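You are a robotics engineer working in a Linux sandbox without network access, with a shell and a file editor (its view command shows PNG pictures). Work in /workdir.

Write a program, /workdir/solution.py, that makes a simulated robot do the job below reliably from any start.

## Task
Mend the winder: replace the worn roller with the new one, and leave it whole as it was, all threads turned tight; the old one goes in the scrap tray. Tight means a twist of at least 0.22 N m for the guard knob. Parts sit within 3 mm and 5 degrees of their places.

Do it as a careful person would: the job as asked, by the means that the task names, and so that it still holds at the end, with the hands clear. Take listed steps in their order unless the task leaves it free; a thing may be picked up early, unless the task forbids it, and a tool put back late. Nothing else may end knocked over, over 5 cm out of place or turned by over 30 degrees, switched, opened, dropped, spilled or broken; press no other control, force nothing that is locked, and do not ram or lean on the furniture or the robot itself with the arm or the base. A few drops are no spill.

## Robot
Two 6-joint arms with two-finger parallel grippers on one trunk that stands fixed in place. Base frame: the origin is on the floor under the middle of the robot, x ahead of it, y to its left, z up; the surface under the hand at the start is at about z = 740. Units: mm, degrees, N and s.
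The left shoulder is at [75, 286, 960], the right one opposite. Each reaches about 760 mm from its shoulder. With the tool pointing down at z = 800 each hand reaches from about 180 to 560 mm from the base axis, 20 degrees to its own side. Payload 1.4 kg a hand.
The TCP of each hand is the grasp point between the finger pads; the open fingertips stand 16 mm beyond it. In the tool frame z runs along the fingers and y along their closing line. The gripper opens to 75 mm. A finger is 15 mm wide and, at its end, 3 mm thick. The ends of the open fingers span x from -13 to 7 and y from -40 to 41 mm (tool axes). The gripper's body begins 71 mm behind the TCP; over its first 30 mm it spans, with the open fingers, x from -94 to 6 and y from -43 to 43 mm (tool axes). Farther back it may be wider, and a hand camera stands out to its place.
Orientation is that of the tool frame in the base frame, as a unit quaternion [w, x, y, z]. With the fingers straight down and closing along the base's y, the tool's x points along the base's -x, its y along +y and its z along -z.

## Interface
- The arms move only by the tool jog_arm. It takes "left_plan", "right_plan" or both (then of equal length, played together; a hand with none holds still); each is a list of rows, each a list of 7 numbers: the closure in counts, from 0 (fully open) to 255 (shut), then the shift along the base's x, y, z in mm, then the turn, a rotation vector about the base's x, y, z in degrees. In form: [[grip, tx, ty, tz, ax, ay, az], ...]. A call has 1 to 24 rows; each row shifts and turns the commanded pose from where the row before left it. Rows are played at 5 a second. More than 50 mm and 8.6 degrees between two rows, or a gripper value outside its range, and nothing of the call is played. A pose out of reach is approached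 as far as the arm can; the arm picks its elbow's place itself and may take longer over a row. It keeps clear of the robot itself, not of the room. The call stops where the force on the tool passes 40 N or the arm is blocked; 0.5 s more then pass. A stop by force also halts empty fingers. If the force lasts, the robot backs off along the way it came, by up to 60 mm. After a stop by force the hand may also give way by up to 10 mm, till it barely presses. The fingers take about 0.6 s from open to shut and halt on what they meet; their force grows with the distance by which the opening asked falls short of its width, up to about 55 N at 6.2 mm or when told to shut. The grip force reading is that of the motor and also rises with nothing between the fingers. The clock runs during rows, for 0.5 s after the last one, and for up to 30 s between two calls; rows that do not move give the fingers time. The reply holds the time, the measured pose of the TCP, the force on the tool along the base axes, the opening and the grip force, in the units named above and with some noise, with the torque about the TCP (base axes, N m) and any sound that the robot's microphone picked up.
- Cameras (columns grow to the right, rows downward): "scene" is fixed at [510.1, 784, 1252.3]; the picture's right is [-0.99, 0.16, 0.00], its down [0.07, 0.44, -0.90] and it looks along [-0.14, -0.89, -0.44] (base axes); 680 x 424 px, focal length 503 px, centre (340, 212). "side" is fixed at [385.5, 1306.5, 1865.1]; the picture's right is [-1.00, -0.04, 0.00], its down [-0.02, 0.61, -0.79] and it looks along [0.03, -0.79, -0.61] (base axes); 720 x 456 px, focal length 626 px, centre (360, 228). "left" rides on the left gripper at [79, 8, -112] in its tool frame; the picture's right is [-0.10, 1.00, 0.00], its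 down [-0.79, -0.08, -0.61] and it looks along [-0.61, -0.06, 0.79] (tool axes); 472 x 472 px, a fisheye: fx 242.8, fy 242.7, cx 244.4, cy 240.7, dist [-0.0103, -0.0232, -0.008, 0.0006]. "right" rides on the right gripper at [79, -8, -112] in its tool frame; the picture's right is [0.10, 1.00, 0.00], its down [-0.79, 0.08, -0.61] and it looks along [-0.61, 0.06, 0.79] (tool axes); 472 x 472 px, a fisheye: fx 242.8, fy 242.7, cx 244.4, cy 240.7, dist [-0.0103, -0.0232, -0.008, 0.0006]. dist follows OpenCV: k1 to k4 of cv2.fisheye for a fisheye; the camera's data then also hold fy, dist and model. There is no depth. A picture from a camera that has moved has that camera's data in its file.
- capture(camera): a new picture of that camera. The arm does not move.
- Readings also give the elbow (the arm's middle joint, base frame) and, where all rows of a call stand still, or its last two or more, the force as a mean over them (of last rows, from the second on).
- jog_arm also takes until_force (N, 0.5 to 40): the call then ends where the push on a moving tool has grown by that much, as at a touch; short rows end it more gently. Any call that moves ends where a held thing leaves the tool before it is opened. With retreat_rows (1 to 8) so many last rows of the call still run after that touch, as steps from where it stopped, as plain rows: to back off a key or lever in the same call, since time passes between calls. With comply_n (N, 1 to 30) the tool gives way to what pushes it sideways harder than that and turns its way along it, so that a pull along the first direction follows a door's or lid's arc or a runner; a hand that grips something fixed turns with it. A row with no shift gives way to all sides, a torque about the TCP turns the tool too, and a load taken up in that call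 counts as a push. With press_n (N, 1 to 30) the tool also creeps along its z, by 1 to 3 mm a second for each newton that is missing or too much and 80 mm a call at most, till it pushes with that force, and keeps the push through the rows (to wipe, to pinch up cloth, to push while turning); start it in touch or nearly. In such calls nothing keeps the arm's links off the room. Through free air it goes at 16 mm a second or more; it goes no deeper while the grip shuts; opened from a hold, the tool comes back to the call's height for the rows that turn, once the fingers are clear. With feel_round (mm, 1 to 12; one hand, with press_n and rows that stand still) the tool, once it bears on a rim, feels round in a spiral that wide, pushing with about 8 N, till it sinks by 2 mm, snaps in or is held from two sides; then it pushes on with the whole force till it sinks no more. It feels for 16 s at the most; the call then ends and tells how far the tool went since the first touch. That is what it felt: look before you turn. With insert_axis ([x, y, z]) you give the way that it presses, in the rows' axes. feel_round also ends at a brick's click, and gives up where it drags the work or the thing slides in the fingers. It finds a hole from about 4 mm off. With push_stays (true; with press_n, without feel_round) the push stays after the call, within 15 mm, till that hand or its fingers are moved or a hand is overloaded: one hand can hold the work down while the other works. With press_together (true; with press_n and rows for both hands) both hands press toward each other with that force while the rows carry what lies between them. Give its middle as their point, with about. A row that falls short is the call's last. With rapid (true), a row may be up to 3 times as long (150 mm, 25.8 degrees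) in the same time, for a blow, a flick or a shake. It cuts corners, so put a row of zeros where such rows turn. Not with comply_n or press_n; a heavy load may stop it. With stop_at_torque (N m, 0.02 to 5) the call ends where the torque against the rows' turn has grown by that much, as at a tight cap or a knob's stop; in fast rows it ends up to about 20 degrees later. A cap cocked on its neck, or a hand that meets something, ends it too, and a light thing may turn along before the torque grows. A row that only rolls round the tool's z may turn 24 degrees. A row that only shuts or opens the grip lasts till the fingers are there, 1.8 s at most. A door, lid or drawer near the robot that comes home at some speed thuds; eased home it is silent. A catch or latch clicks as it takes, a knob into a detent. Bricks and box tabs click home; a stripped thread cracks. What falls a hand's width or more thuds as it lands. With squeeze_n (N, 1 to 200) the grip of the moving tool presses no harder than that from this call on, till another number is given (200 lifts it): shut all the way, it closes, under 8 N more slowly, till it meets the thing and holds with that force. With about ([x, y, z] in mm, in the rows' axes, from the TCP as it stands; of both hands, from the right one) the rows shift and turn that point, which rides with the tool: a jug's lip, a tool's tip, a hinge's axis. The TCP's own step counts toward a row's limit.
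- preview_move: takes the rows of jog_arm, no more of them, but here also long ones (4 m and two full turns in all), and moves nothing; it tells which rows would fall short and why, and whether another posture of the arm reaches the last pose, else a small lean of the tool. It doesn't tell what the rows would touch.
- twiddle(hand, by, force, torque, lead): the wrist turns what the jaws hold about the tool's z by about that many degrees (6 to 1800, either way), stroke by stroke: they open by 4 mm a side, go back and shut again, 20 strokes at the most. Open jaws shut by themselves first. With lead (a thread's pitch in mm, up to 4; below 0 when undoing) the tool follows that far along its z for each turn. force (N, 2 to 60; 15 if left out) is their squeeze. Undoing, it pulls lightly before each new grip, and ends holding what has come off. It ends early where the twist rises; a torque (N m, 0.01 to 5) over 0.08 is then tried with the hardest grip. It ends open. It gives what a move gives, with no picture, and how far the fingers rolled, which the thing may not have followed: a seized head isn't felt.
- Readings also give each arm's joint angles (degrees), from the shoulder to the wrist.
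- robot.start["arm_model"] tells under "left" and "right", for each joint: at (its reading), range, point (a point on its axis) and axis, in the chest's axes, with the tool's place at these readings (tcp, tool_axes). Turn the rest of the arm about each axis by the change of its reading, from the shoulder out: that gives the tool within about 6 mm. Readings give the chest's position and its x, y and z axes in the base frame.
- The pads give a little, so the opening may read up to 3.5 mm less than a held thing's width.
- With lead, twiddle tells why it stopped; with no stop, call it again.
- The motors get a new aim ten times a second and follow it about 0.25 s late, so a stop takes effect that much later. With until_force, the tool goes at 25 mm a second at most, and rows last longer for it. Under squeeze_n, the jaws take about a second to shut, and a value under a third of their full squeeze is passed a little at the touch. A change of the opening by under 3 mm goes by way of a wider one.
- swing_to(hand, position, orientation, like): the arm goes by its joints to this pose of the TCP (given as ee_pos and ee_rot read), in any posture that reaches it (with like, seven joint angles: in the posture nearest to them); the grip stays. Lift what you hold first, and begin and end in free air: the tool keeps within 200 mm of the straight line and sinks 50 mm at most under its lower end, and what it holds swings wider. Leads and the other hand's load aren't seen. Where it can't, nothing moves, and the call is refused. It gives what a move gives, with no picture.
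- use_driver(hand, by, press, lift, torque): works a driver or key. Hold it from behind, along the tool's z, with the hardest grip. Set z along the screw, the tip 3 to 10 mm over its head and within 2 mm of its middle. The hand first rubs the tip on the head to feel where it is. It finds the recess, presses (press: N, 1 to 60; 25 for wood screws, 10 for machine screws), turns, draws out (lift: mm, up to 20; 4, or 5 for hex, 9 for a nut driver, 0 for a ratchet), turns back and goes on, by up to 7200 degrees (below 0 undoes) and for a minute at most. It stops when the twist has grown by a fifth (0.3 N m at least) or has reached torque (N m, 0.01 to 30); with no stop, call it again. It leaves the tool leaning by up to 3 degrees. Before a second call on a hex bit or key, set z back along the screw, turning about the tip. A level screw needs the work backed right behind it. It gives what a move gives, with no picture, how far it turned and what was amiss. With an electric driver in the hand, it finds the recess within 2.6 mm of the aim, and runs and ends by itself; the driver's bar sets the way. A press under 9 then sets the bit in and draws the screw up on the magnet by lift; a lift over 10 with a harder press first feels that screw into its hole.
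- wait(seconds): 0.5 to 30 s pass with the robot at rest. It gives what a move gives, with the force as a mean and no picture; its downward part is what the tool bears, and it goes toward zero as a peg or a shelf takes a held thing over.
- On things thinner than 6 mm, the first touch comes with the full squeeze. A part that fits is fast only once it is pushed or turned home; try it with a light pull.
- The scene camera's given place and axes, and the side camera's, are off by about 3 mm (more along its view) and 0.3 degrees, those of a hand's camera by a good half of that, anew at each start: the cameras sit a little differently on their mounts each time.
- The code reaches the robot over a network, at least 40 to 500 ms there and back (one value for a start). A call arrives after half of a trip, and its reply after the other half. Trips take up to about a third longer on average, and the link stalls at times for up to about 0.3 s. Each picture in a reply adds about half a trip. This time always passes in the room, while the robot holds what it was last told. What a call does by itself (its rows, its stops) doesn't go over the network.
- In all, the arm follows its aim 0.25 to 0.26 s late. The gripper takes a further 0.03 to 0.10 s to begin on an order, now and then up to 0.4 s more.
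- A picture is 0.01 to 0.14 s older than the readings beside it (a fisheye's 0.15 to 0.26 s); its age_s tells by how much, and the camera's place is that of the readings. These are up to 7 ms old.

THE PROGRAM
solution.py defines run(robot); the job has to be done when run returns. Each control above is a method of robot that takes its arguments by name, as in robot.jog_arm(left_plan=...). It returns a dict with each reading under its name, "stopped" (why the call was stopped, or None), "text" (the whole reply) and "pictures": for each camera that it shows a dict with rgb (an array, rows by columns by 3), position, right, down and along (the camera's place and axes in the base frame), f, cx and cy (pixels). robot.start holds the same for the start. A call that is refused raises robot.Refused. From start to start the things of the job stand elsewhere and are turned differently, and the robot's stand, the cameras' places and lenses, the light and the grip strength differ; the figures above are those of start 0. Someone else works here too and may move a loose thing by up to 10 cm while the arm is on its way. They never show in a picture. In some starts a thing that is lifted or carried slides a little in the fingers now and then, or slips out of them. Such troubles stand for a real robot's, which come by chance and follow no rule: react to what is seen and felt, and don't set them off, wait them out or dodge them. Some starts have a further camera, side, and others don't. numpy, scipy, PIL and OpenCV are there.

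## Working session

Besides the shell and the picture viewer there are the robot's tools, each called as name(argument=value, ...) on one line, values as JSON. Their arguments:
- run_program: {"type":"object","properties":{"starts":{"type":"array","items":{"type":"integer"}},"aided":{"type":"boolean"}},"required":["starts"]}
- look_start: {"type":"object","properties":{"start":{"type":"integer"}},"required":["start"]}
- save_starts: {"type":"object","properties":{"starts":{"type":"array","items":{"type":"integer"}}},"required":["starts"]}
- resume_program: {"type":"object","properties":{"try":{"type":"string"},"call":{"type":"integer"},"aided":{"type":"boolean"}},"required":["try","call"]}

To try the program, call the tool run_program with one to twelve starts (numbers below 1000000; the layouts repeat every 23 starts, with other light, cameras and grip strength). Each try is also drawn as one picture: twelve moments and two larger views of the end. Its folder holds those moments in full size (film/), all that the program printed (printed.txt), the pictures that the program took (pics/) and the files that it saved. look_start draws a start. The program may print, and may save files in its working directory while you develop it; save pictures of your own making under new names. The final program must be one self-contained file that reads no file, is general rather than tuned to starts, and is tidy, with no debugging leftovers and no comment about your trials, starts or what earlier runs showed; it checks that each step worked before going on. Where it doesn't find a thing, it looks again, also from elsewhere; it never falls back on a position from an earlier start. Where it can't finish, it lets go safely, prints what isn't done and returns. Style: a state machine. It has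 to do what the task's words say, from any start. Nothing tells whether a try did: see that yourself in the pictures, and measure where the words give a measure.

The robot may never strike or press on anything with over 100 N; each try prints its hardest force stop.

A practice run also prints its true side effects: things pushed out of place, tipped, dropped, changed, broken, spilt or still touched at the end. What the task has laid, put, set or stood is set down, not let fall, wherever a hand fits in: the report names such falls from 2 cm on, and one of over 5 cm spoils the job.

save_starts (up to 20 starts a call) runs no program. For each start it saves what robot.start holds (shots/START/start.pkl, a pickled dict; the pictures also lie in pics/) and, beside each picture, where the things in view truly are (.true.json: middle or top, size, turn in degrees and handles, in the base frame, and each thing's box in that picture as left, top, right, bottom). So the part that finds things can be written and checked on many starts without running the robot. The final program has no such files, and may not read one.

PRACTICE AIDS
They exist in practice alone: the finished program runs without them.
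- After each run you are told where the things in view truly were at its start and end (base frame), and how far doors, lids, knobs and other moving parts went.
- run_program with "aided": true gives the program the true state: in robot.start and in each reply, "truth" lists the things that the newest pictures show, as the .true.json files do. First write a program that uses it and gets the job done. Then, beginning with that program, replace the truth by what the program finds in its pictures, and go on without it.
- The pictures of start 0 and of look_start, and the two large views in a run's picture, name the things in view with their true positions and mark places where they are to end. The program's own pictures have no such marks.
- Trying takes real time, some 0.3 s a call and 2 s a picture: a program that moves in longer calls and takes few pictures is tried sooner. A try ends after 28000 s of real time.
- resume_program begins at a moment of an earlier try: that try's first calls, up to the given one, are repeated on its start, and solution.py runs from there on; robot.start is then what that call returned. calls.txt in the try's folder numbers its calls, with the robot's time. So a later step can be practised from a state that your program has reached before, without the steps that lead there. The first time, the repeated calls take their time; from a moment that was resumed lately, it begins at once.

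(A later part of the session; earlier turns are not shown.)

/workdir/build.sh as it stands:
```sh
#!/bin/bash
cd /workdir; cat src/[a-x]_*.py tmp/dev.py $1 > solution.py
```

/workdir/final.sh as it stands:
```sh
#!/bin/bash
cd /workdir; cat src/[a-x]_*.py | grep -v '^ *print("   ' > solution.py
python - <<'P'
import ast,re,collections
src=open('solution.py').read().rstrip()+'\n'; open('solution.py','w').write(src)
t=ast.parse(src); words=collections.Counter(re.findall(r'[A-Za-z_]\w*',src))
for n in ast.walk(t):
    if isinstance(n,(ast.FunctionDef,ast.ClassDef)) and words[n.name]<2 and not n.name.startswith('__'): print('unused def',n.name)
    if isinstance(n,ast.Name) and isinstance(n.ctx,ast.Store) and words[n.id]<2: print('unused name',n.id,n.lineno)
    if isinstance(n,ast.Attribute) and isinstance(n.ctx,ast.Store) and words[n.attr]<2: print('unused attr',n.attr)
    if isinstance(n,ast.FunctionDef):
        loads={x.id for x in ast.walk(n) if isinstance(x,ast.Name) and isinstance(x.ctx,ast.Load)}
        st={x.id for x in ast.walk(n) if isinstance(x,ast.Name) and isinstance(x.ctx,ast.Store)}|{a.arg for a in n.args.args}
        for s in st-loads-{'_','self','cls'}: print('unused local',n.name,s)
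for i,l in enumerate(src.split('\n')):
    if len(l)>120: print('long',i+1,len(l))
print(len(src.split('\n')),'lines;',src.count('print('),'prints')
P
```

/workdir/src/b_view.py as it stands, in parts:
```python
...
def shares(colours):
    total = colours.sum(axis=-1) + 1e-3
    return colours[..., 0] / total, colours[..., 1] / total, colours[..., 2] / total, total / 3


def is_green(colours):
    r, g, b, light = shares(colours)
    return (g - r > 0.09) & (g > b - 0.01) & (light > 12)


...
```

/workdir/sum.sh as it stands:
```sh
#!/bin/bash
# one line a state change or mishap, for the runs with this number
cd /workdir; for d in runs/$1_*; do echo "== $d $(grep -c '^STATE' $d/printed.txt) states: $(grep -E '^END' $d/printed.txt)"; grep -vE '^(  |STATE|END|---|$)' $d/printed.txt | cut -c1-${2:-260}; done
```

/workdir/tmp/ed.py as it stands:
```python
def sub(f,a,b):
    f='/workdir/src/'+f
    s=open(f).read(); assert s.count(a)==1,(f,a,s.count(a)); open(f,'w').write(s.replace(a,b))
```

```bash
cd /workdir && ./sum.sh 047; for d in runs/047_*; do echo "== $d"; grep -E "^STATE (take_off_worn|scrap|fit_new)|grasp worn|rests|^   in \[" $d/printed.txt | cut -c1-150; done
```

```text
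== runs/047_start103 12 states: END call 371 t 808.3
The winder is mended.
== runs/047_start107 12 states: END call 365 t 781.3
The winder is mended.
== runs/047_start108 12 states: END call 348 t 834.1
The winder is mended.
== runs/047_start109 12 states: END call 390 t 860.1
The winder is mended.
== runs/047_start110 12 states: END call 391 t 790.9
The winder is mended.
== runs/047_start111 12 states: END call 368 t 756.9
The winder is mended.
== runs/047_start112 12 states: END call 369 t 884.5
The winder is mended.
== runs/047_start113 12 states: END call 358 t 829.5
The winder is mended.
== runs/047_start114 12 states: END call 351 t 743.2
The winder is mended.
== runs/047_start115 12 states: END call 333 t 742.9
The winder is mended.
== runs/047_start116 12 states: END call 373 t 761.9
The winder is mended.
== runs/047_start31 14 states: END call 399 t 892.6
fit_new_roller: the right arm was stopped: stopped in row 7 (right hand): the held thing left the tool; the commanded pose is now the measured one
fit_new_roller: the right arm was stopped: stopped in row 7 (right hand): the held thing left the tool; the commanded pose is now the measured one
The winder is mended.
== runs/047_start103
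STATE take_off_worn_roller call 145 t 336.2
   grasp worn roller 0.67 [ 0.4  -0.13 -0.   -0.    0.   -0.  ] lean 20 tilt 0 gap 43.6
STATE scrap_worn_roller call 159 t 364.2
STATE fit_new_roller call 169 t 382.7
   in [-23.15  -0.34  86.79] [-1.7, -1.3, 1.8]
   rests -0.5
   in [-23.01  -0.85  86.44] [-3.3, -2.0, 1.9]
   rests 0.1
   in [-20.64   0.66  77.57] [-0.1, -0.4, -1.0]
   in [-22.66   0.62  79.27] [-1.4, -0.5, -1.0]
   in [-1.44  4.98 82.59] [0.3, 0.4, -0.5]
== runs/047_start107
STATE take_off_worn_roller call 137 t 315.3
   grasp worn roller 0.53 [-0.06  0.87 -0.    0.   -0.   -0.  ] lean 0 tilt 0 gap 43.5
STATE scrap_worn_roller call 159 t 355.1
   grasp worn roller 0.82 [ 0.22 -0.06 -0.    0.    0.   -0.  ] lean 10 tilt 0 gap 42.9
STATE fit_new_roller call 184 t 398.7
   in [-23.27  -0.41  76.54] [0.6, 0.0, -1.6]
   in [-22.64   0.38  78.59] [-1.7, -0.5, -0.3]
   in [-0.99  5.43 82.68] [-2.1, -0.9, -0.1]
== runs/047_start108
STATE take_off_worn_roller call 136 t 337.7
   grasp worn roller 0.55 [ 0.73 -0.21 -0.   -0.    0.   -0.  ] lean 15 tilt 0 gap 43.3
STATE scrap_worn_roller call 152 t 372.0
STATE fit_new_roller call 162 t 392.3
   in [-23.27   0.09  84.77] [-1.1, -1.1, -0.2]
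   rests 1.7
   in [-23.63  -0.37  76.83] [0.5, 2.0, -1.2]
   in [-22.98   0.05  77.81] [-0.4, -0.3, -0.7]
   in [-1.89  5.62 84.35] [-1.5, -1.5, -1.4]
== runs/047_start109
STATE take_off_worn_roller call 145 t 339.2
   grasp worn roller 0.53 [-0.34 -0.22 -0.   -0.   -0.   -0.  ] lean 0 tilt 0 gap 43.5
STATE scrap_worn_roller call 166 t 379.6
   grasp worn roller 0.9 [ 0.65 -0.27 -0.    0.    0.   -0.  ] lean 10 tilt 0 gap 43.2
STATE fit_new_roller call 190 t 424.2
   in [-23.5   -0.46  78.96] [-0.7, 0.1, -1.5]
   in [-23.37  -0.63  79.79] [-0.7, -0.9, 0.1]
   in [ 1.55  7.31 92.93] [0.5, 0.6, 2.9]
   in [-1.12  5.65 82.4 ] [-2.8, -0.5, -1.4]
== runs/047_start110
STATE take_off_worn_roller call 147 t 323.3
   grasp worn roller 0.62 [ 0.29 -0.03 -0.   -0.   -0.   -0.  ] lean 0 tilt 0 gap 43.4
STATE scrap_worn_roller call 169 t 361.9
   grasp worn roller 0.84 [ 0.25 -0.12 -0.   -0.    0.   -0.  ] lean 10 tilt 0 gap 43.5
STATE fit_new_roller call 193 t 402.6
   in [-23.49  -0.18  76.72] [-1.9, -0.6, -1.8]
   in [-23.83  -0.82  80.84] [-1.8, 0.7, -0.2]
   in [-1.42  5.26 82.48] [0.0, -0.6, -1.2]
== runs/047_start111
STATE take_off_worn_roller call 137 t 304.3
   grasp worn roller 0.63 [ 0.43 -0.04 -0.   -0.    0.   -0.  ] lean 5 tilt 0 gap 43.6
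STATE scrap_worn_roller call 159 t 343.7
   grasp worn roller 0.51 [-0.5   0.01 -0.   -0.   -0.   -0.  ] lean 0 tilt 0 gap 42.9
STATE fit_new_roller call 186 t 392.4
   in [-22.78  -0.3   78.28] [2.3, 1.0, -0.1]
   in [-23.46  -1.01  78.78] [-2.0, -0.9, -0.7]
   in [-1.02  5.52 82.76] [0.2, 1.1, 0.3]
== runs/047_start112
STATE take_off_worn_roller call 136 t 345.3
   grasp worn roller 0.65 [ 0.68 -0.07 -0.   -0.    0.   -0.  ] lean 15 tilt 0 gap 43.2
STATE scrap_worn_roller call 151 t 377.9
STATE fit_new_roller call 161 t 398.4
   in [-23.98  -0.49  77.78] [-3.0, -1.8, -2.0]
   in [-22.37  -0.04  84.55] [1.0, 1.7, 0.9]
   rests 2.3
   in [-24.67  -0.35  80.12] [-1.9, -1.5, -1.0]
   in [-0.41  5.87 82.46] [-2.0, -2.1, -1.4]
== runs/047_start113
STATE take_off_worn_roller call 135 t 328.4
   grasp worn roller 0.48 [ 0.3  -0.82 -0.   -0.   -0.   -0.  ] lean 0 tilt 0 gap 43.7
STATE scrap_worn_roller call 157 t 371.8
   grasp worn roller 0.43 [ 0.11 -2.29 -0.    0.    0.   -0.  ] lean 0 tilt 0 gap 43.7
STATE fit_new_roller call 186 t 428.6
   in [-23.39  -0.78  78.63] [-1.1, 0.1, -0.5]
   in [-22.97  -0.4   79.39] [-1.4, -0.3, 0.1]
   in [-1.63  5.59 81.96] [-0.4, 0.1, -0.3]
== runs/047_start114
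STATE take_off_worn_roller call 136 t 308.1
   grasp worn roller 0.67 [ 0.08  0.04 -0.   -0.    0.   -0.  ] lean 0 tilt 0 gap 43.7
STATE scrap_worn_roller call 157 t 345.2
   grasp worn roller 0.68 [-0.9  -0.03  0.    0.    0.    0.  ] lean 0 tilt 0 gap 43.6
STATE fit_new_roller call 185 t 394.8
   in [-23.74  -0.53  76.02] [-0.5, -0.6, -1.5]
   in [-22.62  -0.08  78.88] [-0.9, -0.9, -0.6]
   in [-1.73  5.52 82.49] [-2.0, -0.7, -1.1]
== runs/047_start115
STATE take_off_worn_roller call 137 t 319.4
   grasp worn roller 0.49 [ 0.96 -0.2  -0.   -0.    0.   -0.  ] lean 15 tilt 0 gap 43.4
STATE scrap_worn_roller call 153 t 350.1
STATE fit_new_roller call 163 t 368.2
   in [-23.44  -0.65  80.86] [-2.6, -2.0, -1.6]
   in [-23.18  -0.08  78.12] [-0.4, 0.6, -0.6]
   in [-0.92  5.34 82.82] [0.7, 1.0, -0.4]
== runs/047_start116
STATE take_off_worn_roller call 140 t 309.7
   grasp worn roller 0.51 [ 0.49 -0.09 -0.   -0.    0.   -0.  ] lean 5 tilt 0 gap 43.5
STATE scrap_worn_roller call 162 t 349.2
   grasp worn roller 0.82 [ 0.12 -0.14 -0.    0.    0.   -0.  ] lean 10 tilt 0 gap 43.1
STATE fit_new_roller call 187 t 392.0
   in [-22.48  -0.11  79.48] [-1.7, -0.3, -0.6]
   in [-22.77  -0.12  76.44] [0.2, -0.5, -0.7]
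   in [-1.05  5.3  82.65] [0.7, 0.4, -0.2]
== runs/047_start31
STATE take_off_worn_roller call 137 t 333.6
   grasp worn roller 0.77 [ 0.25 -0.43 -0.   -0.    0.   -0.  ] lean 0 tilt 0 gap 43.2
STATE scrap_worn_roller call 152 t 363.9
STATE fit_new_roller call 162 t 383.0
STATE fit_new_roller call 187 t 430.4
STATE fit_new_roller call 211 t 479.4
   in [-23.73  -0.97  84.79] [-0.5, 0.3, 2.8]
   rests 1.8
   in [-23.79  -0.67  76.66] [-0.5, -0.7, -1.1]
   in [-24.28  -0.91  83.75] [-2.0, -0.4, 1.9]
   rests 2.8
   in [-25.4   -2.17  78.5 ] [-0.6, -0.1, -0.1]
   in [-1.03  4.74 83.23] [0.2, -0.5, -1.3]
```

View /workdir/runs/047_start31/film.png

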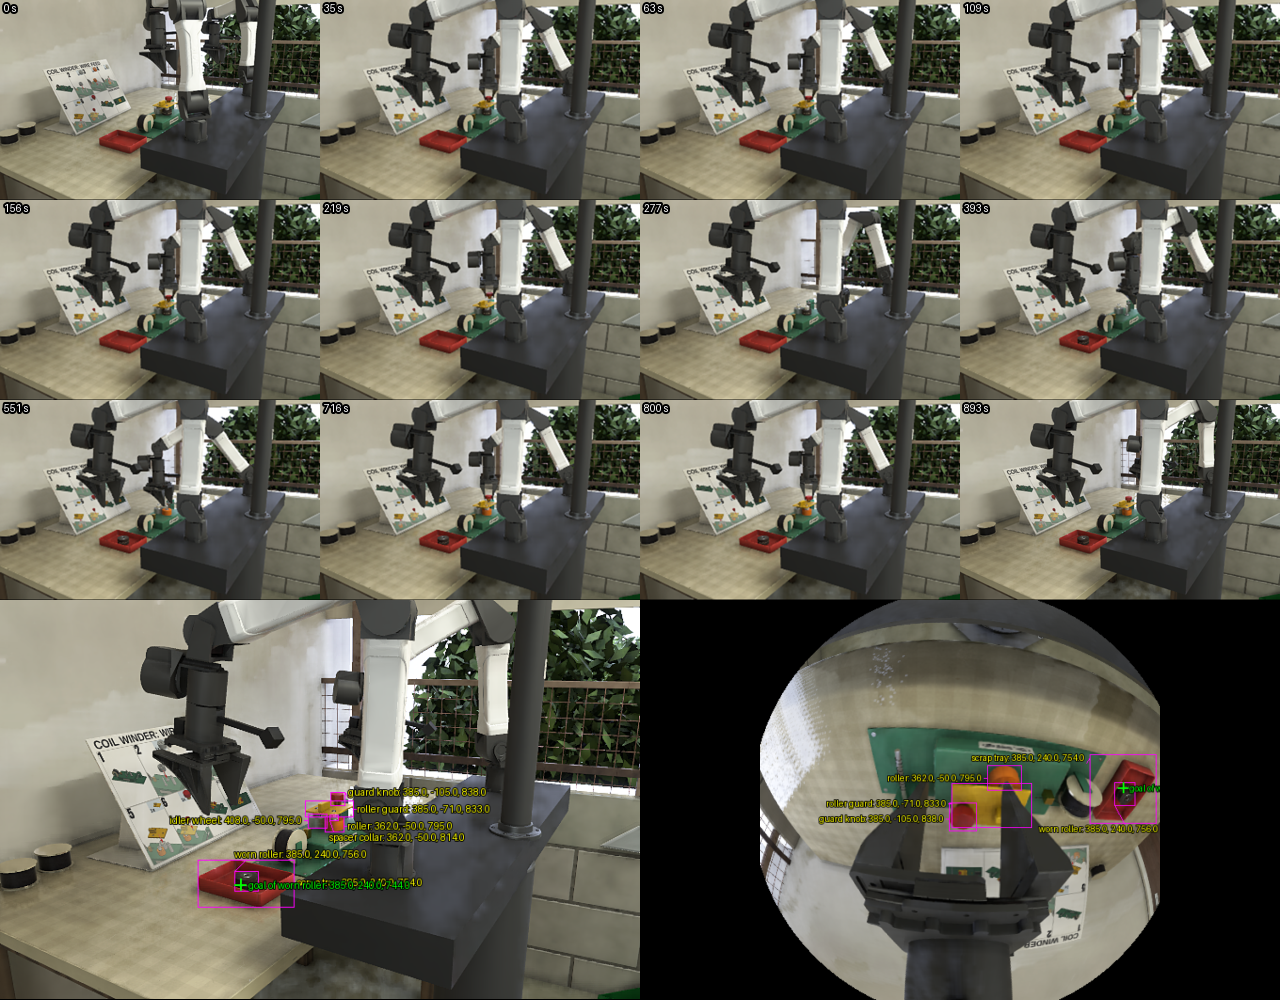

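```bash
cd /workdir && ./final.sh && cp solution.py old/final_048.py && rm -rf old/src_048 && cp -r src old/src_048 && grep -n "#\|print(" solution.py | cut -c1-150 && grep -n "open(\|pickle\|truth\|import " solution.py | grep -v "arm.open\|def open" ; python -m pyflakes solution.py 2>/dev/null
```

```text
unused local is_black b
unused def run
1841 lines; 4 prints
17:# The winder's dimensions: boxes are (low corner, high corner).
25:    ((29, -166, 4), (56, -124, 71)),     # the mandrel's post
26:    ((-10, -65, 40), (10, -45, 93)),     # the knob's post and stud
27:    ((-27, -5, 40), (-18, 5, 87)),       # the roller's pin
28:    ((0, -22, 40), (45, 22, 67)),        # the idler
29:    ((12, -10, 40), (33, 10, 87)),       # its collar and pin
30:    ((-7, 48, 40), (7, 86, 63)),         # the wire guide
31:    ((-29, 105, 4), (29, 187, 88)),      # the spool
42:# ---------------------------------------------------------------- geometry
130:# ---------------------------------------------------------------- pictures
322:# ---------------------------------------------------------------- shapes
439:PAD = vec(-2, 0, 8)                                # the middle of the pads, and their lower corners, in the tool frame
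442:BLOCK = Wall.box((-58.4, -98.5, 4), (58.4, 98.5, 39), 2.0)    # less its rounded edges
460:# ---------------------------------------------------------------- finding things
656:# ---------------------------------------------------------------- the arms
662:ELBOW, LEAST_BEND = 2, 35.0                              # a straighter arm strays far from its readings
663:STAND_BOX = vec((-500, -600, -900), (168, 600, -105))    # from the chest
664:STIFFNESS = vec(1.4, 1.4, 1.4, 0.4, 0.4, 0.15)           # N m per degree
665:LAG = vec(0.58, 0.25, 0.6, 1.0, 0.9, 0.9)                # degrees by which friction holds a joint back,
666:LAG_PER_LEVER = vec(0, 3.9, 2.0, 0, 0, 0)                # and how that grows per metre of lever
801:    # -- readings and truth
899:    # -- moves
915:                step = np.r_[step[:3].round(1), step[3:].round(2)]    # as the robot takes it
1035:# ---------------------------------------------------------------- handling parts
1040:WIDE, NARROW = 17.0, 8.0    # by how much the open fingers are wider than a part
1042:LOOKOUTS = ((-110, 60, 0), (-90, 300, 0), (40, 90, -80), (30, 340, -50), (-90, -110, -20))   # the left hand's x, y, yaw
1044:OFFSETS = ((0, 0), (0, 0), (2, 0), (-2, 0), (1, 1.7), (-1, -1.7), (1, -1.7), (-1, 1.7))    # from a pin, one an attempt
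1093:    # -- getting about
1133:    # -- looking
1225:    # -- choosing
1252:        behind = (hand[:, 0] - 0.45 * hand[:, 2]).max()     # how far the hand stands out towards the leaflet
1268:            cost += 100 * (tilt == 0 and yaw != 0)    # a grip across the guard's tab serves only to move it
1317:    # -- picking up and setting down
1337:            if arm is not self.busy:    # it has come a long way, so it first sees from higher up where it is
1345:            if norm(arm.pose.p - hover.p) > 30:    # the hand had to go elsewhere to see the part
1374:        place = place.shifted(across * (across @ (arm.pose.at(PAD) - grasp.at(PAD))))    # centred by the fingers
1493:# ---------------------------------------------------------------- the knob
1496:PULL = 8.0                 # mm that a light pull on the knob asks of the arm
1497:LIGHT_SQUEEZE = 20.0       # N at which the fingers slip before they harm the thread
1498:TIGHT = 0.6                # N m as read: well over 0.22 N m, whatever the wrist's friction adds
1609:# ---------------------------------------------------------------- the job
1612:MOST_MISHAPS, MOST_STEPS = 5, 40    # in one state, and in all
1726:    # -- steps that the states share
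1777:    # -- mishaps
1808:                print(f"letting go: {trouble}")
1816:STATES = {    # in their order, each with the part that it handles
1832:            print(f"{state}: {trouble}")
1834:            print("The winder is mended.")
1840:    print("Not done:", ", ".join(states[states.index(state):]).replace("_", " "))
6:import copy
7:import functools
8:import itertools
10:import cv2
11:import numpy as np
12:from scipy.spatial.transform import Rotation
801:    # -- readings and truth
```

```bash
cd /workdir/tmp && python - <<'P'
from ed import sub
sub('b_view.py','''    r, g, b, light = shares(colours)
    return (light < 75) & (abs(r - g) < 0.06)''','''    r, g, _, light = shares(colours)
    return (light < 75) & (abs(r - g) < 0.06)''')
P
cd .. && ./final.sh && cp solution.py old/final_048.py && rm -rf old/src_048 && cp -r src old/src_048 && md5sum solution.py
```

```text
unused def run
1841 lines; 4 prints
cc18e6779061e9015f8b9fd49ecde8b9  solution.py
```

run_program(starts=[120,121,122,123,124,125,126,127,128,129,130,131], aided=false)

```text
start 120: the program ran to its end; ended at 823 s after 380 calls; force stops 0; side effects: none; picture: runs/048_start120/film.png
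truly, at the start (base frame, mm): roller middle [451.0, -410.0, 752.0], turned 144.0 degrees; idler wheel middle [508.0, -100.0, 795.0], turned -90.0 degrees; roller guard middle [485.0, -122.0, 833.0], turned -90.0 degrees; guard knob middle [485.0, -155.0, 838.0], turned -90.0 degrees; worn roller middle [463.0, -100.0, 795.0], turned -90.0 degrees; scrap tray top [485.0, 190.0, 744.0], turned 0.0 degrees; scrap tray middle [485.0, 190.0, 754.0], turned 0.0 degrees
truly, at the end (base frame, mm): roller middle [463.0, -100.0, 795.0], turned 144.0 degrees; idler wheel middle [508.0, -100.0, 795.0], turned -90.0 degrees; spacer collar middle [508.0, -100.0, 814.0], turned -90.0 degrees; roller guard middle [486.0, -121.0, 833.0], turned -90.0 degrees; guard knob middle [485.0, -155.0, 838.0], turned -51.0 degrees; worn roller middle [485.0, 191.0, 756.0], turned -1.0 degrees; scrap tray top [485.0, 190.0, 744.0], turned 0.0 degrees; scrap tray middle [485.0, 190.0, 754.0], turned 0.0 degrees; leaflet middle [743.0, -131.0, 873.0], turned -71.0 degrees
The winder is mended.

start 121: the program ran to its end; ended at 800 s after 387 calls; force stops 0; side effects: none; picture: runs/048_start121/film.png
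truly, at the start (base frame, mm): roller middle [354.0, -427.0, 752.0], turned -75.0 degrees; idler wheel middle [508.0, -150.0, 795.0], turned -90.0 degrees; roller guard middle [485.0, -172.0, 833.0], turned -90.0 degrees; guard knob middle [485.0, -205.0, 838.0], turned -90.0 degrees; worn roller middle [463.0, -150.0, 795.0], turned -90.0 degrees; scrap tray top [485.0, 140.0, 744.0], turned 0.0 degrees; scrap tray middle [485.0, 140.0, 754.0], turned 0.0 degrees
truly, at the end (base frame, mm): roller middle [462.0, -150.0, 795.0], turned -76.0 degrees; idler wheel middle [507.0, -150.0, 795.0], turned -90.0 degrees; spacer collar middle [508.0, -150.0, 814.0], turned -90.0 degrees; roller guard middle [486.0, -171.0, 833.0], turned -90.0 degrees; guard knob middle [485.0, -205.0, 838.0], turned -48.0 degrees; worn roller middle [483.0, 143.0, 756.0], turned -15.0 degrees; scrap tray top [485.0, 140.0, 744.0], turned 0.0 degrees; scrap tray middle [485.0, 140.0, 754.0], turned 0.0 degrees; leaflet middle [768.0, -212.0, 873.0], turned -93.0 degrees
The winder is mended.

start 122: the program ran to its end; ended at 749 s after 358 calls; force stops 0; side effects: none; picture: runs/048_start122/film.png
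truly, at the start (base frame, mm): roller middle [453.0, -424.0, 752.0], turned -31.0 degrees; idler wheel middle [508.0, -150.0, 795.0], turned -90.0 degrees; spacer collar middle [463.0, -150.0, 814.0], turned -90.0 degrees; roller guard middle [485.0, -172.0, 833.0], turned -90.0 degrees; guard knob middle [485.0, -205.0, 838.0], turned -90.0 degrees; worn roller middle [463.0, -150.0, 795.0], turned -90.0 degrees; scrap tray top [485.0, 140.0, 744.0], turned 0.0 degrees; scrap tray middle [485.0, 140.0, 754.0], turned 0.0 degrees
truly, at the end (base frame, mm): roller middle [463.0, -150.0, 795.0], turned -31.0 degrees; idler wheel middle [508.0, -150.0, 795.0], turned -90.0 degrees; spacer collar middle [462.0, -150.0, 814.0], turned -29.0 degrees; spacer collar middle [508.0, -150.0, 814.0], turned -90.0 degrees; roller guard middle [485.0, -172.0, 833.0], turned -90.0 degrees; guard knob middle [485.0, -205.0, 838.0], turned -50.0 degrees; worn roller middle [485.0, 141.0, 756.0], turned -14.0 degrees; scrap tray top [485.0, 140.0, 744.0], turned 0.0 degrees; scrap tray middle [485.0, 140.0, 754.0], turned 0.0 degrees; leaflet middle [748.0, -85.0, 873.0], turned -71.0 degrees
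fit_collar: the collar does not sit in its place
The winder is mended.

start 123: the program ran to its end; ended at 796 s after 356 calls; force stops 0; side effects: none; picture: runs/048_start123/film.png
truly, at the start (base frame, mm): roller middle [266.0, 12.0, 752.0], turned -24.0 degrees; idler wheel middle [408.0, -50.0, 795.0], turned -90.0 degrees; spacer collar middle [363.0, -50.0, 814.0], turned -90.0 degrees; spacer collar middle [408.0, -50.0, 814.0], turned -90.0 degrees; roller guard middle [385.0, -72.0, 833.0], turned -90.0 degrees; guard knob middle [385.0, -105.0, 838.0], turned -90.0 degrees; worn roller middle [363.0, -50.0, 795.0], turned -90.0 degrees; scrap tray top [385.0, 240.0, 744.0], turned 0.0 degrees; scrap tray middle [385.0, 240.0, 754.0], turned 0.0 degrees; leaflet middle [719.0, 75.0, 873.0], turned -85.0 degrees
truly, at the end (base frame, mm): roller middle [362.0, -50.0, 795.0], turned -104.0 degrees; idler wheel middle [407.0, -50.0, 795.0], turned -90.0 degrees; spacer collar middle [362.0, -49.0, 814.0], turned -85.0 degrees; spacer collar middle [407.0, -50.0, 814.0], turned -90.0 degrees; roller guard middle [384.0, -71.0, 833.0], turned -90.0 degrees; guard knob middle [385.0, -105.0, 838.0], turned -48.0 degrees; worn roller middle [387.0, 241.0, 756.0], turned -90.0 degrees; scrap tray top [385.0, 240.0, 744.0], turned 0.0 degrees; scrap tray middle [385.0, 240.0, 754.0], turned 0.0 degrees
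The winder is mended.

start 124: the program ran to its end; ended at 832 s after 358 calls; force stops 0; side effects: none; picture: runs/048_start124/film.png
truly, at the start (base frame, mm): roller middle [431.0, -280.0, 752.0], turned 74.0 degrees; idler wheel middle [457.0, 0.0, 795.0], turned -90.0 degrees; roller guard middle [435.0, -22.0, 833.0], turned -90.0 degrees; guard knob middle [435.0, -55.0, 838.0], turned -90.0 degrees; worn roller middle [413.0, 0.0, 795.0], turned -90.0 degrees; scrap tray top [435.0, 290.0, 744.0], turned 0.0 degrees; scrap tray middle [435.0, 290.0, 754.0], turned 0.0 degrees
truly, at the end (base frame, mm): roller middle [413.0, 0.0, 795.0], turned 73.0 degrees; idler wheel middle [458.0, 0.0, 795.0], turned -90.0 degrees; spacer collar middle [412.0, 0.0, 814.0], turned -17.0 degrees; spacer collar middle [458.0, 0.0, 814.0], turned -90.0 degrees; roller guard middle [436.0, -21.0, 833.0], turned -90.0 degrees; guard knob middle [435.0, -55.0, 838.0], turned -44.0 degrees; worn roller middle [434.0, 292.0, 756.0], turned -90.0 degrees; scrap tray top [435.0, 290.0, 744.0], turned 0.0 degrees; scrap tray middle [435.0, 290.0, 754.0], turned 0.0 degrees
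The winder is mended.

start 125: the program ran to its end; ended at 803 s after 389 calls; force stops 0; side effects: none; picture: runs/048_start125/film.png
truly, at the start (base frame, mm): roller middle [481.0, -257.0, 752.0], turned -101.0 degrees; idler wheel middle [457.0, 0.0, 795.0], turned -90.0 degrees; roller guard middle [435.0, -22.0, 833.0], turned -90.0 degrees; guard knob middle [435.0, -55.0, 838.0], turned -90.0 degrees; worn roller middle [413.0, 0.0, 795.0], turned -90.0 degrees; scrap tray top [435.0, 290.0, 744.0], turned 0.0 degrees; scrap tray middle [435.0, 290.0, 754.0], turned 0.0 degrees; leaflet middle [672.0, -40.0, 873.0], turned -80.0 degrees
truly, at the end (base frame, mm): roller middle [412.0, 0.0, 795.0], turned -96.0 degrees; idler wheel middle [458.0, 0.0, 795.0], turned -90.0 degrees; spacer collar middle [412.0, 0.0, 814.0], turned -90.0 degrees; spacer collar middle [458.0, 0.0, 814.0], turned -90.0 degrees; roller guard middle [436.0, -21.0, 833.0], turned -90.0 degrees; guard knob middle [435.0, -55.0, 838.0], turned -117.0 degrees; worn roller middle [434.0, 285.0, 756.0], turned -90.0 degrees; scrap tray top [435.0, 282.0, 744.0], turned 0.0 degrees; scrap tray middle [435.0, 282.0, 754.0], turned 0.0 degrees; leaflet middle [672.0, -40.0, 873.0], turned -80.0 degrees
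The winder is mended.

start 126: the program ran to its end; ended at 752 s after 361 calls; force stops 0; side effects: none; picture: runs/048_start126/film.png
truly, at the start (base frame, mm): roller middle [572.0, -385.0, 752.0], turned -8.0 degrees; idler wheel middle [508.0, -50.0, 795.0], turned -90.0 degrees; spacer collar middle [463.0, -50.0, 814.0], turned -90.0 degrees; spacer collar middle [508.0, -50.0, 814.0], turned -90.0 degrees; roller guard middle [485.0, -72.0, 833.0], turned -90.0 degrees; guard knob middle [485.0, -105.0, 838.0], turned -90.0 degrees; worn roller middle [463.0, -50.0, 795.0], turned -90.0 degrees; scrap tray top [485.0, 240.0, 744.0], turned 0.0 degrees; scrap tray middle [485.0, 240.0, 754.0], turned 0.0 degrees
truly, at the end (base frame, mm): roller middle [462.0, -50.0, 795.0], turned -9.0 degrees; idler wheel middle [508.0, -50.0, 795.0], turned -90.0 degrees; spacer collar middle [463.0, -49.0, 814.0], turned -90.0 degrees; spacer collar middle [508.0, -50.0, 814.0], turned -90.0 degrees; roller guard middle [485.0, -71.0, 833.0], turned -90.0 degrees; guard knob middle [485.0, -105.0, 838.0], turned 121.0 degrees; worn roller middle [483.0, 240.0, 756.0], turned -88.0 degrees; scrap tray top [485.0, 240.0, 744.0], turned 0.0 degrees; scrap tray middle [485.0, 240.0, 754.0], turned 0.0 degrees; leaflet middle [767.0, -16.0, 873.0], turned -109.0 degrees
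The winder is mended.

start 127: the program ran to its end; ended at 768 s after 377 calls; force stops 0; side effects: none; picture: runs/048_start127/film.png
truly, at the start (base frame, mm): roller middle [579.0, -334.0, 752.0], turned 159.0 degrees; idler wheel middle [508.0, -50.0, 795.0], turned -90.0 degrees; roller guard middle [485.0, -72.0, 833.0], turned -90.0 degrees; guard knob middle [485.0, -105.0, 838.0], turned -90.0 degrees; worn roller middle [463.0, -50.0, 795.0], turned -90.0 degrees; scrap tray top [485.0, 240.0, 744.0], turned 0.0 degrees; scrap tray middle [485.0, 240.0, 754.0], turned 0.0 degrees
truly, at the end (base frame, mm): roller middle [462.0, -50.0, 795.0], turned 157.0 degrees; idler wheel middle [508.0, -50.0, 795.0], turned -90.0 degrees; spacer collar middle [508.0, -50.0, 814.0], turned -90.0 degrees; roller guard middle [485.0, -71.0, 833.0], turned -90.0 degrees; guard knob middle [485.0, -105.0, 838.0], turned -62.0 degrees; worn roller middle [483.0, 243.0, 756.0], turned -90.0 degrees; scrap tray top [488.0, 240.0, 744.0], turned 0.0 degrees; scrap tray middle [488.0, 240.0, 754.0], turned 0.0 degrees; leaflet middle [747.0, -25.0, 873.0], turned -86.0 degrees
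The winder is mended.

start 128: the program ran to its end; ended at 783 s after 336 calls; force stops 0; side effects: none; picture: runs/048_start128/film.png
truly, at the start (base frame, mm): roller middle [497.0, -311.0, 752.0], turned 12.0 degrees; idler wheel middle [457.0, 0.0, 795.0], turned -90.0 degrees; spacer collar middle [413.0, 0.0, 814.0], turned -90.0 degrees; roller guard middle [435.0, -22.0, 833.0], turned -90.0 degrees; guard knob middle [435.0, -55.0, 838.0], turned -90.0 degrees; worn roller middle [413.0, 0.0, 795.0], turned -90.0 degrees; scrap tray top [435.0, 290.0, 744.0], turned 0.0 degrees; scrap tray middle [435.0, 290.0, 754.0], turned 0.0 degrees
truly, at the end (base frame, mm): roller middle [412.0, 0.0, 795.0], turned 12.0 degrees; idler wheel middle [458.0, 0.0, 795.0], turned -90.0 degrees; spacer collar middle [413.0, 1.0, 814.0], turned -29.0 degrees; spacer collar middle [458.0, 0.0, 814.0], turned -90.0 degrees; roller guard middle [436.0, -22.0, 833.0], turned -90.0 degrees; guard knob middle [435.0, -55.0, 838.0], turned -46.0 degrees; worn roller middle [434.0, 289.0, 756.0], turned -86.0 degrees; scrap tray top [435.0, 290.0, 744.0], turned 0.0 degrees; scrap tray middle [435.0, 290.0, 754.0], turned 0.0 degrees; leaflet middle [726.0, 74.0, 873.0], turned -102.0 degrees
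The winder is mended.

start 129: the program ran to its end; ended at 778 s after 369 calls; force stops 0; side effects: none; picture: runs/048_start129/film.png
truly, at the start (base frame, mm): roller middle [584.0, -85.0, 752.0], turned 28.0 degrees; idler wheel middle [508.0, -50.0, 795.0], turned -90.0 degrees; roller guard middle [485.0, -72.0, 833.0], turned -90.0 degrees; guard knob middle [485.0, -105.0, 838.0], turned -90.0 degrees; worn roller middle [463.0, -50.0, 795.0], turned -90.0 degrees; scrap tray top [485.0, 240.0, 744.0], turned 0.0 degrees; scrap tray middle [485.0, 240.0, 754.0], turned 0.0 degrees
truly, at the end (base frame, mm): roller middle [463.0, -50.0, 795.0], turned 14.0 degrees; idler wheel middle [508.0, -50.0, 795.0], turned -90.0 degrees; spacer collar middle [508.0, -50.0, 814.0], turned -90.0 degrees; roller guard middle [486.0, -71.0, 833.0], turned -90.0 degrees; guard knob middle [485.0, -105.0, 838.0], turned -46.0 degrees; worn roller middle [484.0, 234.0, 756.0], turned -90.0 degrees; scrap tray top [487.0, 232.0, 744.0], turned 0.0 degrees; scrap tray middle [487.0, 232.0, 754.0], turned 0.0 degrees; leaflet middle [759.0, -94.0, 873.0], turned -98.0 degrees
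The winder is mended.

start 130: the program ran to its end; ended at 923 s after 448 calls; force stops 0; side effects: none; picture: runs/048_start130/film.png
truly, at the start (base frame, mm): roller middle [404.0, -462.0, 752.0], turned 161.0 degrees; idler wheel middle [508.0, -100.0, 795.0], turned -90.0 degrees; roller guard middle [485.0, -122.0, 833.0], turned -90.0 degrees; guard knob middle [485.0, -155.0, 838.0], turned -90.0 degrees; worn roller middle [463.0, -100.0, 795.0], turned -90.0 degrees; scrap tray top [485.0, 190.0, 744.0], turned 0.0 degrees; scrap tray middle [485.0, 190.0, 754.0], turned 0.0 degrees
truly, at the end (base frame, mm): roller middle [463.0, -100.0, 795.0], turned 161.0 degrees; idler wheel middle [508.0, -100.0, 795.0], turned -90.0 degrees; spacer collar middle [462.0, -100.0, 814.0], turned -18.0 degrees; spacer collar middle [508.0, -100.0, 814.0], turned -90.0 degrees; roller guard middle [486.0, -122.0, 833.0], turned -90.0 degrees; guard knob middle [485.0, -155.0, 838.0], turned -56.0 degrees; worn roller middle [485.0, 191.0, 756.0], turned -15.0 degrees; scrap tray top [485.0, 190.0, 744.0], turned 0.0 degrees; scrap tray middle [485.0, 190.0, 754.0], turned 0.0 degrees; leaflet middle [792.0, 3.0, 873.0], turned -96.0 degrees
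The winder is mended.

start 131: the program ran to its end; ended at 795 s after 333 calls; force stops 0; side effects: none; picture: runs/048_start131/film.png
truly, at the start (base frame, mm): roller middle [334.0, -202.0, 752.0], turned -23.0 degrees; idler wheel middle [458.0, -50.0, 795.0], turned -90.0 degrees; spacer collar middle [413.0, -50.0, 814.0], turned -90.0 degrees; spacer collar middle [458.0, -50.0, 814.0], turned -90.0 degrees; roller guard middle [435.0, -72.0, 833.0], turned -90.0 degrees; guard knob middle [435.0, -105.0, 838.0], turned -90.0 degrees; worn roller middle [413.0, -50.0, 795.0], turned -90.0 degrees; scrap tray top [435.0, 240.0, 744.0], turned 0.0 degrees; scrap tray middle [435.0, 240.0, 754.0], turned 0.0 degrees
truly, at the end (base frame, mm): roller middle [413.0, -50.0, 795.0], turned -23.0 degrees; idler wheel middle [458.0, -50.0, 795.0], turned -90.0 degrees; spacer collar middle [413.0, -50.0, 814.0], turned -95.0 degrees; spacer collar middle [458.0, -50.0, 814.0], turned -90.0 degrees; roller guard middle [436.0, -71.0, 833.0], turned -90.0 degrees; guard knob middle [435.0, -105.0, 838.0], turned 115.0 degrees; worn roller middle [433.0, 241.0, 756.0], turned -90.0 degrees; scrap tray top [435.0, 240.0, 744.0], turned 0.0 degrees; scrap tray middle [435.0, 240.0, 754.0], turned 0.0 degrees; leaflet middle [733.0, -91.0, 873.0], turned -98.0 degrees
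The winder is mended.
```

```bash
cd /workdir && cat tmp/cl.py tmp/sp.py; ls runs/048_start125 runs/048_start125/pics | head -30; sed -n 135,175p runs/048_start125/calls.txt | cut -c1-200
```

```text
import pickle,sys,numpy as np
np.set_printoptions(precision=1,suppress=True,linewidth=200)
C=pickle.load(open(f'/workdir/runs/{sys.argv[1]}/calls.pkl','rb'))
for n,st,name,k,r in C:
    if int(sys.argv[2])<=n<=int(sys.argv[3]):
        h='left' if 'left_plan' in k or k.get('hand')=='left' else 'right'
        P=np.array(k.get(h+'_plan',[[0]*7]))
        print(n,name[:5],h[0],len(P),'g',P[-1,0],'sum',P[:,1:].sum(0),{a:b for a,b in k.items() if 'plan' not in a and name=='jog_arm'},'t',r['t'],'pos',np.array(r[h+'_ee_pos']),'F',np.array(r[h+'_ft_force']),'M',r[h+'_moment'][2],'gap',r[h+'_finger_gap'],r['stopped'] or '',[l for l in r['text'].split('\n') if 'ound' in l or 'hear' in l])
import sys,glob,cv2,numpy as np
# sp.py out cols scale x0 y0 x1 y1 run:idx,idx ...
out,cols,k=sys.argv[1],int(sys.argv[2]),float(sys.argv[3]); x0,y0,x1,y1=map(int,sys.argv[4:8]); ims=[]
for a in sys.argv[8:]:
    run,idx=a.split(':')
    for i in idx.split(','):
        f=glob.glob(f'/workdir/runs/{run}/pics/{int(i):03d}_*.png')[0]
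        im=cv2.resize(cv2.imread(f)[y0:y1,x0:x1],None,fx=k,fy=k,interpolation=cv2.INTER_CUBIC)
        cv2.putText(im,run[9:]+' '+f.split('/')[-1][:-4],(4,16),0,0.55,(255,255,255),2); ims.append(im)
while len(ims)%cols: ims.append(ims[0]*0)
cv2.imwrite(out,np.vstack([np.hstack(ims[i:i+cols]) for i in range(0,len(ims),cols)]))
runs/048_start125:
calls.txt
film
film.png
pics
printed.txt
solution.py

runs/048_start125/pics:
000_left.json
000_left.png
000_right.json
000_right.png
000_scene.json
000_scene.png
000_side.json
000_side.png
003_left.json
003_left.png
006_left.json
006_left.png
008_right.json
008_right.png
009_right.json
009_right.png
013_right.json
013_right.png
015_right.json
015_right.png
020_right.json
135 304.5 s jog_arm
136 305.3 s jog_arm
137 306.6 s jog_arm
138 309.6 s jog_arm
139 309.7 s capture
140 315.4 s jog_arm
141 316.2 s jog_arm
142 321.5 s jog_arm
143 321.6 s capture
144 323.0 s jog_arm
145 325.0 s jog_arm
146 325.1 s capture
147 327.9 s jog_arm
148 328.1 s capture
149 330.0 s jog_arm
150 331.8 s jog_arm
151 331.9 s capture
152 335.9 s jog_arm
153 337.8 s jog_arm
154 338.0 s capture
155 342.4 s jog_arm
156 344.4 s jog_arm
157 344.5 s capture
158 344.7 s capture
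159 347.5 s jog_arm
160 350.6 s jog_arm
161 351.4 s jog_arm
162 352.8 s jog_arm
163 355.9 s jog_arm
164 356.0 s capture
165 359.9 s jog_arm
166 363.9 s jog_arm
167 364.1 s capture
168 365.4 s jog_arm
169 367.6 s jog_arm
170 367.8 s capture
171 369.1 s jog_arm
172 371.3 s jog_arm
173 371.5 s capture
174 374.2 s jog_arm
175 374.3 s capture
```

```bash
cd /workdir && ls runs/048_start125/pics | grep png | sed -n 30,60p | tr '\n' ' '; python tmp/sp.py tmp/a.png 4 0.8 0 0 472 472 048_start125:6,157,158,164 048_start129:6 2>&1 | tail -1; ls runs/048_start129/pics | grep "left.png" | tr '\n' ' '; ls runs/048_start127/pics | grep "left.png" | tr '\n' ' '
```

```text
178_left.png 180_left.png 183_left.png 187_left.png 190_left.png 191_left.png 198_left.png 201_right.png 204_right.png 207_right.png 209_right.png 213_right.png 215_right.png 218_right.png 220_right.png 228_right.png 233_right.png 235_right.png 238_right.png 241_right.png 244_right.png 246_right.png 253_right.png 258_right.png 260_right.png 263_right.png 265_right.png 268_right.png 270_right.png 283_right.png 297_right.png IndexError: list index out of range
000_left.png 003_left.png 006_left.png 181_left.png 184_left.png 186_left.png 189_left.png 192_left.png 196_left.png 197_left.png 203_left.png 000_left.png 003_left.png 006_left.png 183_left.png 186_left.png 188_left.png 192_left.png 194_left.png 198_left.png 199_left.png 205_left.png 
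```

```bash
cd /workdir && python tmp/sp.py tmp/a.png 3 0.9 0 0 472 472 048_start125:190,191,198 048_start129:196,197,203 048_start127:198,199,205; sed -n 186,200p runs/048_start125/calls.txt
```

```text
186 392.2 s jog_arm
187 395.6 s jog_arm
188 397.9 s jog_arm
189 398.7 s jog_arm
190 399.9 s jog_arm
191 403.0 s jog_arm
192 403.1 s capture
193 405.1 s jog_arm
194 406.8 s jog_arm
195 409.3 s jog_arm
196 411.3 s jog_arm
197 411.4 s capture
198 414.2 s jog_arm
199 414.3 s capture
200 416.3 s jog_arm
```

View /workdir/tmp/a.png

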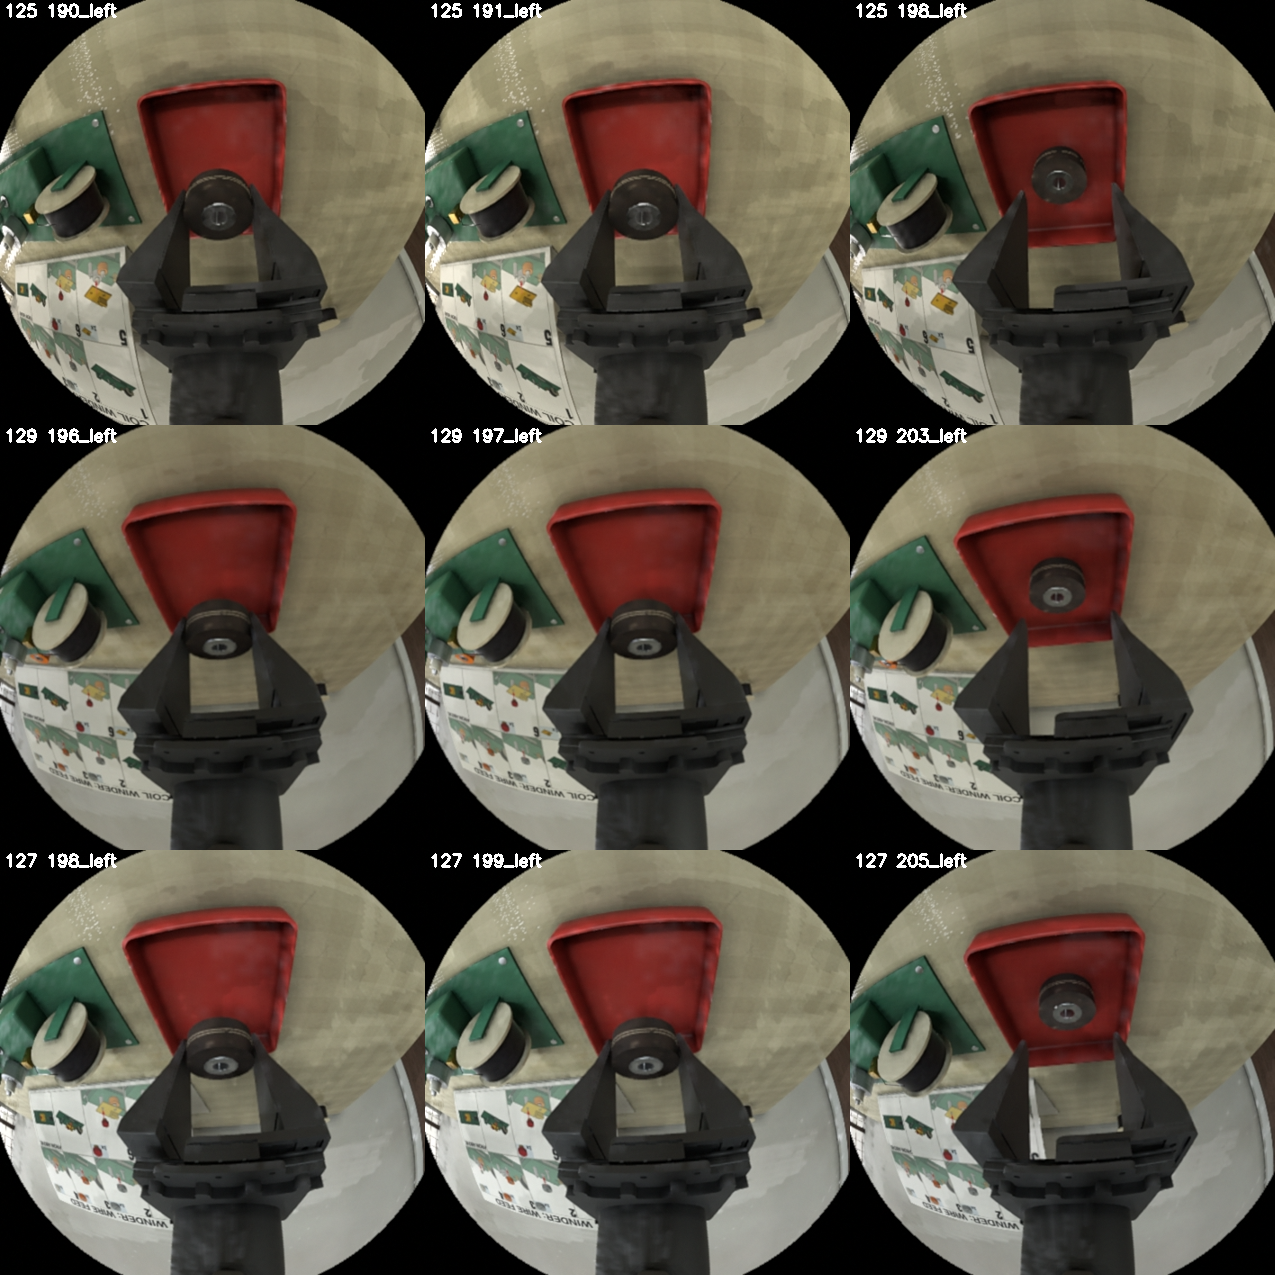

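```bash
cd /workdir && ./build.sh tmp/empty.py
```

```text
(no output)
```

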